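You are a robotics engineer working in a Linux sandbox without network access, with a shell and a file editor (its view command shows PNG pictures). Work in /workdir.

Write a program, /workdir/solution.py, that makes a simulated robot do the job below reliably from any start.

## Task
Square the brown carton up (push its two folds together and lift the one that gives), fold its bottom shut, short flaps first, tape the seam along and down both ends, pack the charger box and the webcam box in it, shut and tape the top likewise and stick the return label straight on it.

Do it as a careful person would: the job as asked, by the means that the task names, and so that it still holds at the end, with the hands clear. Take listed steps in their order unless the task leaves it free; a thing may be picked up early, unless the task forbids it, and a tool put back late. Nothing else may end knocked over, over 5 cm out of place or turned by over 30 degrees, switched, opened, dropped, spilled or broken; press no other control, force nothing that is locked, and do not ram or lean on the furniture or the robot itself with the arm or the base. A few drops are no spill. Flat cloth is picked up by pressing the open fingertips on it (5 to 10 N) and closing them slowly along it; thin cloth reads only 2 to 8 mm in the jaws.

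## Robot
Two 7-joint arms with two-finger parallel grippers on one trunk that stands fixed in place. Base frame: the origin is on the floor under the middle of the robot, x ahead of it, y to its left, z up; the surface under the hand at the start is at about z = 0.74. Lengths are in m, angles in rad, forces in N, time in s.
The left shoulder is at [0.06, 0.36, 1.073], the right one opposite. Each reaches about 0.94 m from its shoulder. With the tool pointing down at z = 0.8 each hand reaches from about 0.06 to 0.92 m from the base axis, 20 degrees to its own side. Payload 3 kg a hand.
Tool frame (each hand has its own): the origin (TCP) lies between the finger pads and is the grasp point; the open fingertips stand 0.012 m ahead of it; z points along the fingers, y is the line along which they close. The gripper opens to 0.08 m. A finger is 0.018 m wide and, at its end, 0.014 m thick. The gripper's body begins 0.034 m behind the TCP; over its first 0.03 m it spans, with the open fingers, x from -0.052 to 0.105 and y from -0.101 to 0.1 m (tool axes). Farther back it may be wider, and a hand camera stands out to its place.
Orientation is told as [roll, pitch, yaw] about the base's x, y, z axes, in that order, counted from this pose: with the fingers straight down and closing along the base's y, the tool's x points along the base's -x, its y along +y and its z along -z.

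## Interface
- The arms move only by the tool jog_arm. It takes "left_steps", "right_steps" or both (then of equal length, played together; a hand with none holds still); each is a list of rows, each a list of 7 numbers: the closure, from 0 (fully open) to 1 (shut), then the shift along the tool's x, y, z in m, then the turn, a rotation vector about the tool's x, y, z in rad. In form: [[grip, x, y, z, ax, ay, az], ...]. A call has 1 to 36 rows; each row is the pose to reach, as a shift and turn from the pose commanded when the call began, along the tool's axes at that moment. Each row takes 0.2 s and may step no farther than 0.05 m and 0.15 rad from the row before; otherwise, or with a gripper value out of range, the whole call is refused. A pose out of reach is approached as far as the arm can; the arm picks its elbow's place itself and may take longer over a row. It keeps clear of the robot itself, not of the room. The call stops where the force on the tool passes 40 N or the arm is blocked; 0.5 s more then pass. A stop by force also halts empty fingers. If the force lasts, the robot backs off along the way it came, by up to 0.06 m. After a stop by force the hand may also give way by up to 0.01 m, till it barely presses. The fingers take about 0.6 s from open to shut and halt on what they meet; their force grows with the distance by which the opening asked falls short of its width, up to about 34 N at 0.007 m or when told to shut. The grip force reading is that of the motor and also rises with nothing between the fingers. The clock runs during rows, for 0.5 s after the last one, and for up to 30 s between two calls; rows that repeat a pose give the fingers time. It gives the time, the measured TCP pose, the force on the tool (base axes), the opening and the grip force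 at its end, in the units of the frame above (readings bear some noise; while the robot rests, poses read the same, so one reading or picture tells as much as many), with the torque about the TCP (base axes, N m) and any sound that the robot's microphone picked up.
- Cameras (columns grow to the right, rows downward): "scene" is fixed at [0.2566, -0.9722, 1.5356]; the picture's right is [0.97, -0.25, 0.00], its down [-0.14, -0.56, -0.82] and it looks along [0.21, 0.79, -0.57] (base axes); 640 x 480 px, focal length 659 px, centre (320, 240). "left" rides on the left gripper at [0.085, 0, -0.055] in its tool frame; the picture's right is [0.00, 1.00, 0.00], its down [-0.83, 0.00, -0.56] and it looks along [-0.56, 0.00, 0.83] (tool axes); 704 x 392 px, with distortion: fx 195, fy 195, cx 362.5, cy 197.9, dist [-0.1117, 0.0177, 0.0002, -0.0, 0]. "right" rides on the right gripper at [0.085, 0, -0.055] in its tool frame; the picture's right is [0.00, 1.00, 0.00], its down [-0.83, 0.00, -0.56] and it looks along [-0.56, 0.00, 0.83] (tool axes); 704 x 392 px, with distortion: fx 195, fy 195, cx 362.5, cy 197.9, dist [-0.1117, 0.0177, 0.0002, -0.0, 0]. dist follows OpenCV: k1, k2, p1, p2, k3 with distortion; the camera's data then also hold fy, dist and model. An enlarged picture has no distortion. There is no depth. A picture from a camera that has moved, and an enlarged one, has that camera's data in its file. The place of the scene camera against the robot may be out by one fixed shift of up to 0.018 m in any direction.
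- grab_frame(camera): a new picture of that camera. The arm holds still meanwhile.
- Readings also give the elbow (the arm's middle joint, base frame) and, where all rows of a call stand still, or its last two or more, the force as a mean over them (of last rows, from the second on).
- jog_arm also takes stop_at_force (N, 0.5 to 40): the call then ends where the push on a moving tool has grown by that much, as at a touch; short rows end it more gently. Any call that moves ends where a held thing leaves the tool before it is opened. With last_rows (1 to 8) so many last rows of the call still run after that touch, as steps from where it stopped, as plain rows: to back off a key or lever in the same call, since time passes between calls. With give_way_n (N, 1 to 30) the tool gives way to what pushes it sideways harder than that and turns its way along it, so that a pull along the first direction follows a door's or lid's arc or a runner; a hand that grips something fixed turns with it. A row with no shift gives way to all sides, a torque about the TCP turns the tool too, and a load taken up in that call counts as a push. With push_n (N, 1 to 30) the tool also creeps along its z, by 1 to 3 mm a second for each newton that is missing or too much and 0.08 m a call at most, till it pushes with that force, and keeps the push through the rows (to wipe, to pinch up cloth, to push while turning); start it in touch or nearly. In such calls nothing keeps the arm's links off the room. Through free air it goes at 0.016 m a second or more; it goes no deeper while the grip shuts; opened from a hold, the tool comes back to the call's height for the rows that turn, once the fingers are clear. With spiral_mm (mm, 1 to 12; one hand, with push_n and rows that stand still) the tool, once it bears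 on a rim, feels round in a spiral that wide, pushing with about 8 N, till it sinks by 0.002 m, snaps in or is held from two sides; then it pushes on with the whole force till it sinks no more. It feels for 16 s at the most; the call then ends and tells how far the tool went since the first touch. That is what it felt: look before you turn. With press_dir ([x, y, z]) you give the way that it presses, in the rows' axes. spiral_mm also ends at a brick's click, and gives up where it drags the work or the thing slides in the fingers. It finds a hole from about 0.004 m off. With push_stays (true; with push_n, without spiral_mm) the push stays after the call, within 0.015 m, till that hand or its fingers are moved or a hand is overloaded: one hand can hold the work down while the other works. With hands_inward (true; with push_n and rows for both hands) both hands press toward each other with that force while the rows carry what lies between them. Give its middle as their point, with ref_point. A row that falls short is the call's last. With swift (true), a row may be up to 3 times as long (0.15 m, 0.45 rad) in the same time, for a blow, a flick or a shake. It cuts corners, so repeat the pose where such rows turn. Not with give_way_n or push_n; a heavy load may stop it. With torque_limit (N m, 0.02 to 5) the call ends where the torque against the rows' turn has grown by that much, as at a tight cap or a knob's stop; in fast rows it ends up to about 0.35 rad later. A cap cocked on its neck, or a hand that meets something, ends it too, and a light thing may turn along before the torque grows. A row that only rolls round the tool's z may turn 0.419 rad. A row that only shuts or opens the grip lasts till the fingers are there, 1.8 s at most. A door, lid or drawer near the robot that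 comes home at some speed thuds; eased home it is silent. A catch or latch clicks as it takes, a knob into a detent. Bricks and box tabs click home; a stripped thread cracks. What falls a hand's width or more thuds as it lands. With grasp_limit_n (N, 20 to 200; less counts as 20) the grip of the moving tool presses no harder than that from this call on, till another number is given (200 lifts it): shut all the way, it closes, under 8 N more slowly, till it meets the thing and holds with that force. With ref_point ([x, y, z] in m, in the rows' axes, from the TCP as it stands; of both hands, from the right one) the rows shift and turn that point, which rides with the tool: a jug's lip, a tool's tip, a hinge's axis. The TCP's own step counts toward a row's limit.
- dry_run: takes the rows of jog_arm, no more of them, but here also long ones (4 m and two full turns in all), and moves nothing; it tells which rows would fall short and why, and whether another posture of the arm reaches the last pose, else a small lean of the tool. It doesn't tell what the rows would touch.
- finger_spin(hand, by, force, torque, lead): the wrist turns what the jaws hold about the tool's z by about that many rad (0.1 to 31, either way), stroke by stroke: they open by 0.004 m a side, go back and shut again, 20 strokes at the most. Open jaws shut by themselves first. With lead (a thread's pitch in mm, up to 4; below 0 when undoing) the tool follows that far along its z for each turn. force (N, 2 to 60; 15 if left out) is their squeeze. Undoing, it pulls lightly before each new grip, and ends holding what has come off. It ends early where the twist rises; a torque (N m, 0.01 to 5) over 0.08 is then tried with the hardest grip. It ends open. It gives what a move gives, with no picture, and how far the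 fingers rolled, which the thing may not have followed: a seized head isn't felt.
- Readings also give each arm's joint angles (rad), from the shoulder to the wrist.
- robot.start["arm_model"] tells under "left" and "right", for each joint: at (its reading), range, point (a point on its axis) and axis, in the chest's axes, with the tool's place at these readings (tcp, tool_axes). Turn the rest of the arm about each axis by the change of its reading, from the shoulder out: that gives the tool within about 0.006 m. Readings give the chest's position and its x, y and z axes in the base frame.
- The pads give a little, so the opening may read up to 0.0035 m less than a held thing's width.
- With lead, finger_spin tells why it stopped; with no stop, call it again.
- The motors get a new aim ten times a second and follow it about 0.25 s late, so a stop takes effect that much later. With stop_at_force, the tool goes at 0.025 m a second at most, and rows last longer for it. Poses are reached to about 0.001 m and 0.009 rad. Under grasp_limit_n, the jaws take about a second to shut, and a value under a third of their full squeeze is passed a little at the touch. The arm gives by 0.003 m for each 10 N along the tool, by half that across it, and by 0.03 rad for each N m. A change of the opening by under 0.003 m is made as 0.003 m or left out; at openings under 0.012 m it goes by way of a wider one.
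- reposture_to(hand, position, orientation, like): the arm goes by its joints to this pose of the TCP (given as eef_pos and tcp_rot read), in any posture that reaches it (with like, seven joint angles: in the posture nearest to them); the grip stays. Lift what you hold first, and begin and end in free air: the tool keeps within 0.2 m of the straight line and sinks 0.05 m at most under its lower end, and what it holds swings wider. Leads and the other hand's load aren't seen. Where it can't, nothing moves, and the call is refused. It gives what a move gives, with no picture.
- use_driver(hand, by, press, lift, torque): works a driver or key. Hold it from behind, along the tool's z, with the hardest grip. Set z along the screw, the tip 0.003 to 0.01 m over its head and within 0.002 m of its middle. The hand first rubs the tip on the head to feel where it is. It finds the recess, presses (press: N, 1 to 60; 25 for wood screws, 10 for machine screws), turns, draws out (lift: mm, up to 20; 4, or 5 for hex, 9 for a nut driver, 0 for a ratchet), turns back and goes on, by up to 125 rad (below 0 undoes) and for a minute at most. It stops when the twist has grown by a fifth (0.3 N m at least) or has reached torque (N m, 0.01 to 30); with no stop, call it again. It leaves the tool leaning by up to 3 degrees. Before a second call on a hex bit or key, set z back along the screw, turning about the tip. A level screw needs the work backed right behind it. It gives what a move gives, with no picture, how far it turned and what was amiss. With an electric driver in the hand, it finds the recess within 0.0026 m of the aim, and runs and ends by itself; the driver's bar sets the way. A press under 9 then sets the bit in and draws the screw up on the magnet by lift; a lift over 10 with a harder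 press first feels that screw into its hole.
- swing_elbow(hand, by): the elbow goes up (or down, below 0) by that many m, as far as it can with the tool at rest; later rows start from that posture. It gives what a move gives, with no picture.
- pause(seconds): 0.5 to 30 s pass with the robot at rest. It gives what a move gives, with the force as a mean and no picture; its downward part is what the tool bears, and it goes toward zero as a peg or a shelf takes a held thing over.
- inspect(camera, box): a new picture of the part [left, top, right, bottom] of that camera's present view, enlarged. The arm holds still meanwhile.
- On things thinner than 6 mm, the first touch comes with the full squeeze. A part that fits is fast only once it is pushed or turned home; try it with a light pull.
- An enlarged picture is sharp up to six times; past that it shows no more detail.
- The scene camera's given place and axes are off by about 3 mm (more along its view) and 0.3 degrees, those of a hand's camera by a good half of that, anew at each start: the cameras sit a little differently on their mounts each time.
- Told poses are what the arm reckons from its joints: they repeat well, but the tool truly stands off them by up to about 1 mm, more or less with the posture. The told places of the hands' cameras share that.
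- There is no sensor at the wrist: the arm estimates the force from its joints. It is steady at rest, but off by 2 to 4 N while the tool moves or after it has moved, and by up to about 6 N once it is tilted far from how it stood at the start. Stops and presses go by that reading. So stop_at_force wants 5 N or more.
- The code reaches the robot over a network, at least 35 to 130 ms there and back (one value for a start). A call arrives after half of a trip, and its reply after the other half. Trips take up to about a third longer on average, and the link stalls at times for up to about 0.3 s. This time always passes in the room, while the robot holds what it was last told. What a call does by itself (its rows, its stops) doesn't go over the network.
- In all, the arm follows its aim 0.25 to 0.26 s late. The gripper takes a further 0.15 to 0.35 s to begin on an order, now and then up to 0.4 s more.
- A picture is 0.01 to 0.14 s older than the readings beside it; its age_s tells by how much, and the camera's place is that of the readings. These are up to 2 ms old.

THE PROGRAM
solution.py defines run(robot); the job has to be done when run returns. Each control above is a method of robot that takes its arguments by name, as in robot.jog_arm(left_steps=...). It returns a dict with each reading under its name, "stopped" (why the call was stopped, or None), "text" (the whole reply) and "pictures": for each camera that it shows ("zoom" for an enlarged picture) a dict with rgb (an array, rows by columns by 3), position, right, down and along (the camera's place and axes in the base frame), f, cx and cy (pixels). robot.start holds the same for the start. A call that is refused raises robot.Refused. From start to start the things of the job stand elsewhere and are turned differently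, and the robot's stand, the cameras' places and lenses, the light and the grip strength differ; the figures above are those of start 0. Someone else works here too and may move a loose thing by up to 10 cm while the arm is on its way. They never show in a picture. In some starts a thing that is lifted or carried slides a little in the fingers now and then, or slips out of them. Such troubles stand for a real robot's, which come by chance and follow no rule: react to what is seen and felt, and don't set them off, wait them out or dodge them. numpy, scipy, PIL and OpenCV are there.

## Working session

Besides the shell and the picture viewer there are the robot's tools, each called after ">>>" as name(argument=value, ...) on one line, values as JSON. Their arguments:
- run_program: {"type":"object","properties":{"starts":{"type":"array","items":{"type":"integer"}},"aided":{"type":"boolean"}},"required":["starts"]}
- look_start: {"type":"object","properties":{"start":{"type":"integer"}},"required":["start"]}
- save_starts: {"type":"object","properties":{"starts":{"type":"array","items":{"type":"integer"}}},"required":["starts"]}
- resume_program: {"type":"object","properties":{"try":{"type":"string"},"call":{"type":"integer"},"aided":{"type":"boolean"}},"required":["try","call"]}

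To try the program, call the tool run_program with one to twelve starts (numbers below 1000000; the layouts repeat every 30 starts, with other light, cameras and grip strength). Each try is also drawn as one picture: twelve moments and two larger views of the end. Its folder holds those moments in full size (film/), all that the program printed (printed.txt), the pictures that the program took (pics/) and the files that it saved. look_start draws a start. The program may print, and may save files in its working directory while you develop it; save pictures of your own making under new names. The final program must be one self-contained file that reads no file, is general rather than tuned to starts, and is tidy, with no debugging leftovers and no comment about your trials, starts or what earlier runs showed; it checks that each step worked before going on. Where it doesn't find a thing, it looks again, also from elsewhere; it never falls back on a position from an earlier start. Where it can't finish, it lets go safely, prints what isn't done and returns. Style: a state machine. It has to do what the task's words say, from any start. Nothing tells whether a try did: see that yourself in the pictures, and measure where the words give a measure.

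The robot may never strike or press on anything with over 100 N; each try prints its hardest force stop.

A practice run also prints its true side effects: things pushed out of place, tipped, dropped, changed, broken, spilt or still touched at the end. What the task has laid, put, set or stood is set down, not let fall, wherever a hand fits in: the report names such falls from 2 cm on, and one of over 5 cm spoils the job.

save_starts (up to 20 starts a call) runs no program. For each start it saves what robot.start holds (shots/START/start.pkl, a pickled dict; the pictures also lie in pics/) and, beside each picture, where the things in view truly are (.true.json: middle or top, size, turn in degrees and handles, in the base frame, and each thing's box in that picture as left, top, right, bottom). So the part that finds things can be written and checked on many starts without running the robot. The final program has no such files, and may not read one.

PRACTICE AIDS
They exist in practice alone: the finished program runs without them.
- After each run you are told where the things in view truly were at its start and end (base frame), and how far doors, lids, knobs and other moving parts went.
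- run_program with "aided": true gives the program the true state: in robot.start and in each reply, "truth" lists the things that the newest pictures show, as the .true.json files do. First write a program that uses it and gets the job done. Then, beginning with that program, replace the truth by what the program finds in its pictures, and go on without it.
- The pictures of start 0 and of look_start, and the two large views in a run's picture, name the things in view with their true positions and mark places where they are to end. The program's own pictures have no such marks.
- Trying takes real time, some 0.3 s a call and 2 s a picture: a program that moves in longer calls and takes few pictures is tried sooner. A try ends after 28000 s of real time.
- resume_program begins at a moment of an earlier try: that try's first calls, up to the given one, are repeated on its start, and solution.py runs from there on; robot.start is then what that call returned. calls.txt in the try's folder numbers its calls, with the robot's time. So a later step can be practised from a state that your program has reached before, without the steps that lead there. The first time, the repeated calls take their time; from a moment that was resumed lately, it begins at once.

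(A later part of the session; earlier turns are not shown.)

```bash
cd /workdir; cp dev/final_v1.py solution.py; md5sum solution.py; python - <<'E'
import glob
def load(d):
    L=[l.split() for l in open(d+'/calls.txt')]
    t=[float(l[1]) for l in L]
    return [(int(l[0]),l[3][:4],round(b-a,1)) for l,a,b in zip(L,[0]+t,t)]
for d in ['102_start930018','103_start930018','102_start930009','103_start930009','102_start930006','103_start930006','102_start930000']:
    c=load('runs/'+d)
    print(d,' '.join(f'{n[:1]}{dt}' for i,n,dt in c[-48:]))
E
sed -n 655,680p solution.py; sed -n 1778,1826p solution.py; sed -n 420,465p solution.py
```

```text
ea51b8da9c934d47c7ade161fba82948  solution.py
102_start930018 j7.2 g0.1 r2.7 r2.0 r1.7 r1.8 r1.8 r1.4 r1.4 r1.5 r1.4 j0.8 j1.8 g0.1 g0.3 j2.3 j7.8 j1.8 j3.8 j1.6 j2.2 j2.4 j2.0 j3.2 j3.7 j3.6 j2.8 j3.6 j3.6 j2.1 j3.2 j3.6 j3.6 j3.0 j3.6 j3.6 j1.5 r2.8 r2.6 r1.7 r1.6 j0.8 g0.1 g0.2 r3.2 r1.4 r1.0 r1.0
103_start930018 r1.7 r1.6 r1.7 r1.4 r1.4 r1.4 r1.4 j0.8 j2.0 g0.1 g0.2 j2.1 j7.8 j1.8 j3.6 j1.4 j2.4 j2.4 j2.0 j3.2 j3.6 j3.6 j3.6 j3.6 j3.6 j2.0 j3.2 j3.6 j3.6 j3.6 j3.6 j3.6 j1.4 r1.7 r1.6 r1.5 r1.6 r1.6 r1.6 r1.5 r1.6 j0.8 g0.1 g0.2 r3.2 r1.3 r1.0 r1.0
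102_start930009 r2.7 r2.0 r1.8 r1.7 r1.9 r1.5 r1.4 r1.5 r1.5 j0.8 j2.1 g0.1 g0.3 j2.3 j8.0 j1.9 j3.6 j1.7 j2.4 j2.4 j2.1 j3.2 j3.6 j3.8 j3.7 j3.7 j3.6 j2.9 j3.2 j3.7 j3.7 j3.6 j2.8 j3.9 j1.6 r2.3 r1.6 r1.7 r1.8 r1.6 r1.6 j0.9 g0.1 g0.3 r3.1 r1.4 r1.1 r1.0
103_start930009 r1.6 r1.6 r1.6 r1.4 r1.3 r1.4 r1.3 j0.9 j1.8 g0.2 g0.2 j2.3 j7.8 j1.9 j3.6 j2.1 j2.5 j2.4 j2.1 j3.2 j3.7 j3.6 j3.6 j3.6 j3.7 j2.0 j3.3 j3.6 j3.7 j3.6 j3.7 j3.6 j1.4 r2.0 r1.4 r1.6 r1.6 r1.6 r1.7 r1.6 r1.6 j0.9 g0.1 g0.3 r3.0 r1.4 r1.0 r1.1
102_start930006 r1.6 r1.5 r1.6 r1.5 r1.4 r1.5 r1.5 j0.8 j1.8 g0.1 g0.3 j2.4 j7.9 j1.8 j4.0 j1.6 j2.3 j2.4 j2.0 j3.2 j3.7 j3.6 j3.6 j3.6 j3.7 j2.0 j3.3 j3.6 j3.6 j3.6 j2.9 j3.8 j1.5 r2.2 r1.7 r1.7 r1.8 r1.3 r1.4 r1.7 r1.6 j0.8 g0.1 g0.3 r3.2 r1.4 r1.0 r1.0
103_start930006 r1.6 r1.7 r1.7 r1.4 r1.5 r1.4 r1.4 j0.8 j2.1 g0.1 g0.2 j2.2 j7.8 j1.8 j3.7 j2.0 j2.4 j2.5 j2.0 j3.2 j3.6 j3.7 j3.6 j3.6 j3.6 j2.1 j3.2 j3.6 j3.6 j3.7 j3.6 j3.6 j2.2 r1.7 r1.6 r1.6 r1.8 r1.6 r1.6 r1.6 r1.5 j0.8 g0.1 g0.3 r2.2 r1.5 r1.8 r1.0
102_start930000 r2.4 r1.5 r1.5 r1.6 r1.5 r1.7 r2.4 r1.4 r1.4 r1.4 r1.4 j0.8 j1.8 g0.1 g0.3 j2.3 j7.8 j1.8 j3.6 j1.7 j2.4 j2.4 j2.2 j3.2 j3.6 j3.6 j3.6 j3.7 j3.6 j2.0 j3.2 j3.6 j3.7 j3.6 j3.6 j3.6 j1.5 r1.7 r1.7 r1.5 r1.4 j0.8 g0.1 g0.3 r3.3 r2.1 r1.0 r1.1


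def dabbing(across, along, up, lean):
    """Shut fingertips on the lid."""
    R = leaning(-Y, -lean)
    return with_tips_at(vec(across, along, LID + up + 0.008 * sind(abs(lean))), R)


def labelling(across, side, twist):
    """The left hand lays the label, the right one holds it down, and the left one draws its fingers off it.

    The label sits that many degrees askew between the fingers.
    """
    lay = [Pose(pose.p, pose.R @ rot(Y, -twist)) for pose in laying(across, side)]
    waiting, holding_down = dabbing(across, -0.11, 0.12, 28), dabbing(across, -0.035, -0.002, 28)
    return ([{'left': pose, 'right': waiting} for pose in lay]
            + [{'left': lay[-1], 'right': holding_down.shifted(up * Z)} for up in (0.03, 0)]
            + [{'left': lay[-1].shifted(vec(0, y, z)), 'right': holding_down} for y, z in ((0.03, 0.012), (0.13, 0.1))])


def smoothing(across, along):
    """One dab on the label."""
    return [{'right': dabbing(across, along, up, 5)} for up in (0.009, 0.009, 0.009, -0.0015, -0.0015, 0.009, 0.009)]


class Parcel(namedtuple('Parcel', 'kind shaded size leans offset rest')):
        self.rig.go([placed(at, {'right': GUN_GRIP.shifted(0.004 * Z)}) for at in (start, end)], stride=0.006)
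        self.release_gun(end)
        return self.stand_up if 'square the carton' in self.done else self.make_room

    def square(self):
        """Pushes the two folds together, lifts the one that gives, and holds the walls past square till they stay."""
        rig = self.rig
        self.fallback = self.make_room
        place, _ = self.hover('carton', lambda at: {0: along(at, squaring())}, 0.6, ['table'])
        self.fallback = self.check_square
        rig.go(placed(place, raised(on_folds(0, gap=0.007), 0.07)))
        rig.go(placed(place, on_folds(0, gap=0.007)), stride=0.005, stop_at_force=15)
        gap = self.squeeze(lambda gap: placed(place, on_folds(0, gap=gap)), -0.002, place.R[:, 1], 23, 0.001)
        rig.go(along(place, opening((4, 6, 9, 12, 16, *range(20, 131, 5)), gap)), stride=0.007)
        rig.wait(20)
        rig.go(along(place, letting_down(gap)), stride=0.007)
        left, right = (place.inverse() @ rig.aim[hand] for hand in HANDS)
        rig.go(placed(place, {'left': left.shifted(0.01 * Y)}), stride=0.002)
        rig.go(along(place, [{'left': left.shifted(vec(0, 0.03, 0.06)), 'right': right.shifted(vec(0, -0.01, 0.01))},
                             {'left': left.shifted(vec(0, 0.07, 0.23)), 'right': right.shifted(vec(0, -0.04, 0.1))}]))
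        self.world.expect_carton(place @ straight(0, LYING_SHIFT), lying(90))
        return self.check_square

    def check_square(self):
        world, place = self.world, self.world.places['carton']
        self.done.discard('square the carton')
        self.look_round((place, lying(90)), (place @ straight(0, WIDTH / 2), lying(20)))
        angle = world.extras['carton'][0]
        if angle < 70:
            self.fallback = self.flatten
            raise Trouble(f'the walls stand at {angle:.0f} degrees')
        self.done.add('square the carton')
        return self.stand_up

    def flatten(self):
        """Presses the carton flat again if it is half open, for a new attempt."""
        rig, place, angle = self.rig, self.world.places['carton'], self.world.extras['carton'][0]
        self.fallback = self.check_square
        if angle > 6:
            place, _ = self.hover('carton', lambda at: {0: along(at, flattening(angle))}, 0.6, ['table'])
            _, near, *down, away = along(place, flattening(angle))
            rig.go(near)
            rig.move(down, stride=0.005, stop_at_force=15)
            rig.wait(15)
            rig.go(away)
        self.world.expect_carton(place @ straight(0, -WIDTH / 2), FLAT_CARTON)
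        return self.make_room

    def turn(self, turnovers, merit, end):


def on_flat(height):
    """Fingertips on top of the flat carton."""
    return both(lambda side: with_tips_at(vec(0, side * 0.11, height), leaning(Y, 0)))


def on_folds(angle, tilt=0.0, slide=0.0, gap=0.0):
    """Fingertips on the two folds of the flat carton, as its walls open to an angle.

    The lower long wall may tilt up, and its crease on the table may slide toward the right hand.
    """
    crease = vec(0, (WIDTH - LENGTH) / 2 - slide, BOARD)
    rise = angle - tilt
    ease = 0.004 * np.clip((angle - 6) / 20, 0, 1) + BOARD * sind(min(angle, 90))
    sink = 0.005 * min(angle / 4, 1) - BOARD * (1 - cosd(rise))
    left, right = rot(X, -max(0, rise - 50)), rot(X, max(0, tilt - 18))
    out, up = 0.009 + gap + ease, 0.014 - BOARD
    left_fold, right_fold = LENGTH * vec(0, cosd(tilt), sind(tilt)), WIDTH * vec(0, -cosd(rise), sind(rise))
    return {'left': Pose(crease + left_fold + left @ vec(0, out, up), left @ leaning(Y, 0)),
            'right': Pose(crease + right_fold + right @ vec(0, -out, up) - sink * Z, right @ leaning(Y, 0))}


def opening(angles, gap):
    """Opens the tube past square, so that it springs back to square."""
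    tilts, slides = np.interp(angles, (12, 50, 85, 130), (0, 17, 30, 35)), np.interp(angles, (50, 110), (0, 0.085))
    return [on_folds(*stage, gap) for stage in zip(angles, tilts, slides)]


def letting_down(gap):
    return [on_folds(angle, np.interp(angle, (88, 96, 106, 130), (8, 10.5, 14, 35)), 0.085, gap)
            for angle in (126, 122, 118, 114, 110, 106, 101, 96, 92, 88)]


def squaring():
    """The outline of the whole stroke."""
    return [raised(on_folds(0, gap=0.011), 0.17), on_folds(0, gap=0.005), *opening((25, 50, 70, 85, 110, 130), 0)]


def flattening(angle):
    """The right hand presses on the upper wall of the lying carton, and follows it down from that angle."""
    way = [(angle, 0.15), (angle, 0.03), *((share * angle, 0.006) for share in (1, 0.75, 0.5, 0.25, 0)), (0, 0.15)]
    return [{'right': with_tips_at(vec(0, -WIDTH * cosd(angle), WIDTH * sind(angle) + up), leaning(Y, 0))}
            for angle, up in way]
```

```bash
cd /workdir; cat dev/make.py | head -70; ls dev | head -50; grep -h "STOP" runs/{083,087,090,092,095,100,103}_*/log.txt | grep -v "has grown\|touch" | cut -c1-130 | sed 's/[0-9]\+/N/g' | sort | uniq -c | sort -rn | head; tail -45 runs/103_start930018/log.txt | cut -c1-200
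```

```text
"""make.py [final] [until=state] [from=runs/x/st_..pkl] [truth] [x=dev/exp.py]"""
import sys,glob,pickle,base64
a=dict((x.split('=')+[''])[:2] for x in sys.argv[1:])
s=''.join(open(f).read() for f in sorted(glob.glob('/workdir/src/*.py')))
if 'final' not in a:
    b=lambda d:f"__import__('pickle').loads(__import__('base64').b64decode({base64.b64encode(d)!r}))"
    s+=f"\nTRUTH={'truth' in a}\nUNTIL={a.get('until')!r}\nSTATES={open('/workdir/dev/states.txt').read().split()!r}\n"
    if 'from' in a:
        f=glob.glob(a['from'])[0]; print(f)
        s+=f"RESUME={b(open(f,'rb').read())}\nARM_MODEL={pickle.load(open('/workdir/shots/16/start.pkl','rb'))['arm_model']!r}\n"
    else: s+="RESUME=None\n"
    s+=open('/workdir/dev/hook.py').read()
    if 'x' in a: s+='\n'+open(a['x']).read()
compile(s,'solution.py','exec'); open(a.get('out','/workdir/solution.py'),'w').write(s)
base.py
c1.py
col.py
e1.py
e10.py
e11.py
e12.py
e13.py
e14.py
e2.py
e3.py
e3b.py
e4.py
e5.py
e6.py
e7.py
e8.py
e9.py
ed.py
endcheck.py
exp.py
final_v1.py
fl.py
fp.py
g1.py
hook.py
k1.py
k10.py
k11.py
k2.py
k3.py
k4.py
k5.py
k6.py
k7.py
k8.py
k9.py
kin.py
lay.py
lg.sh
lk.py
make.py
mont.py
off.py
p1.py
p2.py
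p3.py
p4.py
p5.py
p6.py
  [598] jog LR FL[0.9, 1.1, -0.7] FR[2.4, 1.7, 1.9] w 0.0003 0.0798  
  [599] jog LR FL[0.9, 1.1, -0.6] FR[2.6, 1.5, 0.9] w 0.0003 0.0  
  [601] spy carton m=1.07 [ 0.395 -0.248] -19.0 ex=[90. 90. 90. 90.] moved [-3. -0.] 1.1
  [601] CHECK held label [2.35 0.79]
  [602] jog LR FL[0.6, 1.4, -0.5] FR[1.2, 0.2, 0.9] w 0.0003 0.0  
  [603] jog LR FL[-0.2, 0.9, 0.9] FR[0.3, 1.0, 0.9] w 0.0003 0.0  
  [604] jog LR FL[-0.2, 1.0, 1.0] FR[-0.1, 1.5, 0.3] w 0.0003 0.0  
  [605] jog LR FL[1.0, 1.0, 0.9] FR[0.5, 2.5, 1.7] w 0.0003 0.0  stopped in row 15 (right hand): the force on the tool changed by as much as was asked; the commanded pose now lies on the row's line, a
  [606] jog L FL[1.3, 0.4, 0.5] FR[0.6, 2.9, 1.8] w 0.0122 0.0  
  [607] jog LR FL[0.8, 0.5, 0.1] FR[-0.3, 1.8, 14.6] w 0.0122 0.0  
  [608] jog LR FL[0.8, -0.7, -0.8] FR[0.6, 1.9, 13.2] w 0.0122 0.0  
  [609] jog R FL[0.8, -0.8, -0.7] FR[1.2, 0.6, 0.6] w 0.0122 0.0  
  [610] jog R FL[1.0, -1.3, -1.8] FR[0.9, 1.1, 0.5] w 0.0122 0.0  
  [611] jog R FL[0.4, -1.4, -2.6] FR[0.8, 0.4, 0.0] w 0.0122 0.0  
  [612] jog R FL[0.1, -1.5, -2.7] FR[0.4, 0.7, -1.0] w 0.0122 0.0  
  [613] jog R FL[0.3, -1.5, -3.1] FR[0.8, 0.7, -0.2] w 0.0122 0.0  
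  [614] jog R FL[0.3, -1.5, -3.2] FR[1.4, 1.7, -0.9] w 0.0122 0.0  
  [615] jog R FL[0.3, -1.9, -2.9] FR[0.6, 0.6, -0.4] w 0.0122 0.0  
  [616] jog R FL[0.0, -1.6, -2.0] FR[0.0, 2.2, 0.6] w 0.0122 0.04  
  [617] jog R FL[-0.1, -0.9, -2.2] FR[1.0, 1.4, -1.5] w 0.0122 0.04  
  [618] jog R FL[0.1, -1.2, -2.0] FR[0.2, 2.1, 0.3] w 0.0122 0.04  
  [619] jog R FL[0.0, -1.0, -1.8] FR[1.5, 0.9, -0.5] w 0.0122 0.04  
  [620] jog R FL[-0.1, -1.0, -1.9] FR[1.8, 1.2, -0.2] w 0.0122 0.04  
  [621] jog R FL[0.0, -0.4, -1.9] FR[2.2, 1.3, 0.3] w 0.0122 0.04  
  [622] jog R FL[0.3, -0.3, -2.0] FR[0.7, 0.9, -0.5] w 0.0122 0.04  
  [623] jog R FL[-0.1, 0.5, -1.1] FR[-0.1, 1.1, 0.0] w 0.0122 0.04  
[623] == check_label t=1167.5
  plan 0 0.98 right joint limit
  route 1.00 ['left', 'right']
  [624] rep left FL[1.1, -0.3, 0.2] FR[-0.6, 1.4, 0.1] w 0.0122 0.04  
  [625] rep left FL[1.4, 1.1, -1.2] FR[-0.1, 0.8, 0.3] w 0.0122 0.04  
  [626] rep left FL[-1.4, 0.0, 0.6] FR[-0.3, 1.4, 0.2] w 0.0122 0.04  
  [627] rep left FL[0.2, 0.1, 0.0] FR[1.1, 1.6, 0.5] w 0.0122 0.04  
  [628] rep left FL[1.5, 0.5, 0.0] FR[0.5, 1.2, 0.0] w 0.0122 0.04  
  [629] rep left FL[2.8, -0.5, -0.3] FR[0.0, 0.9, 0.5] w 0.0122 0.04  
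  [630] rep right FL[2.4, 0.2, 0.2] FR[1.3, 1.1, 0.7] w 0.0122 0.04  
  [631] rep right FL[1.5, 0.2, 0.1] FR[0.4, 1.0, 0.3] w 0.0122 0.04  
  [632] jog LR FL[1.6, 0.2, 0.1] FR[0.6, 1.0, 0.5] w 0.0122 0.04  
  [634] spy carton m=0.87 [ 0.398 -0.251] -18.1 ex=[90. 90. 90. 90.] moved [ 4. -2.] 0.9
  [634] CHECK label_on_lid  -1.2355702097019048
  route 1.00 ['left', 'right']
  [635] rep left FL[0.6, -0.4, 0.7] FR[0.5, 1.8, 0.2] w 0.0122 0.04  
  [636] rep left FL[1.5, 0.3, 0.0] FR[1.0, 0.9, -0.4] w 0.0122 0.04  
  [637] rep right FL[1.2, 0.6, 0.2] FR[0.0, 0.4, 1.8] w 0.0122 0.04  
  [638] rep right FL[1.6, -0.4, 0.7] FR[-0.4, 2.8, 0.7] w 0.0122 0.04  
```

```bash
cd /workdir; md5sum solution.py
```

```text
ea51b8da9c934d47c7ade161fba82948  solution.py
```

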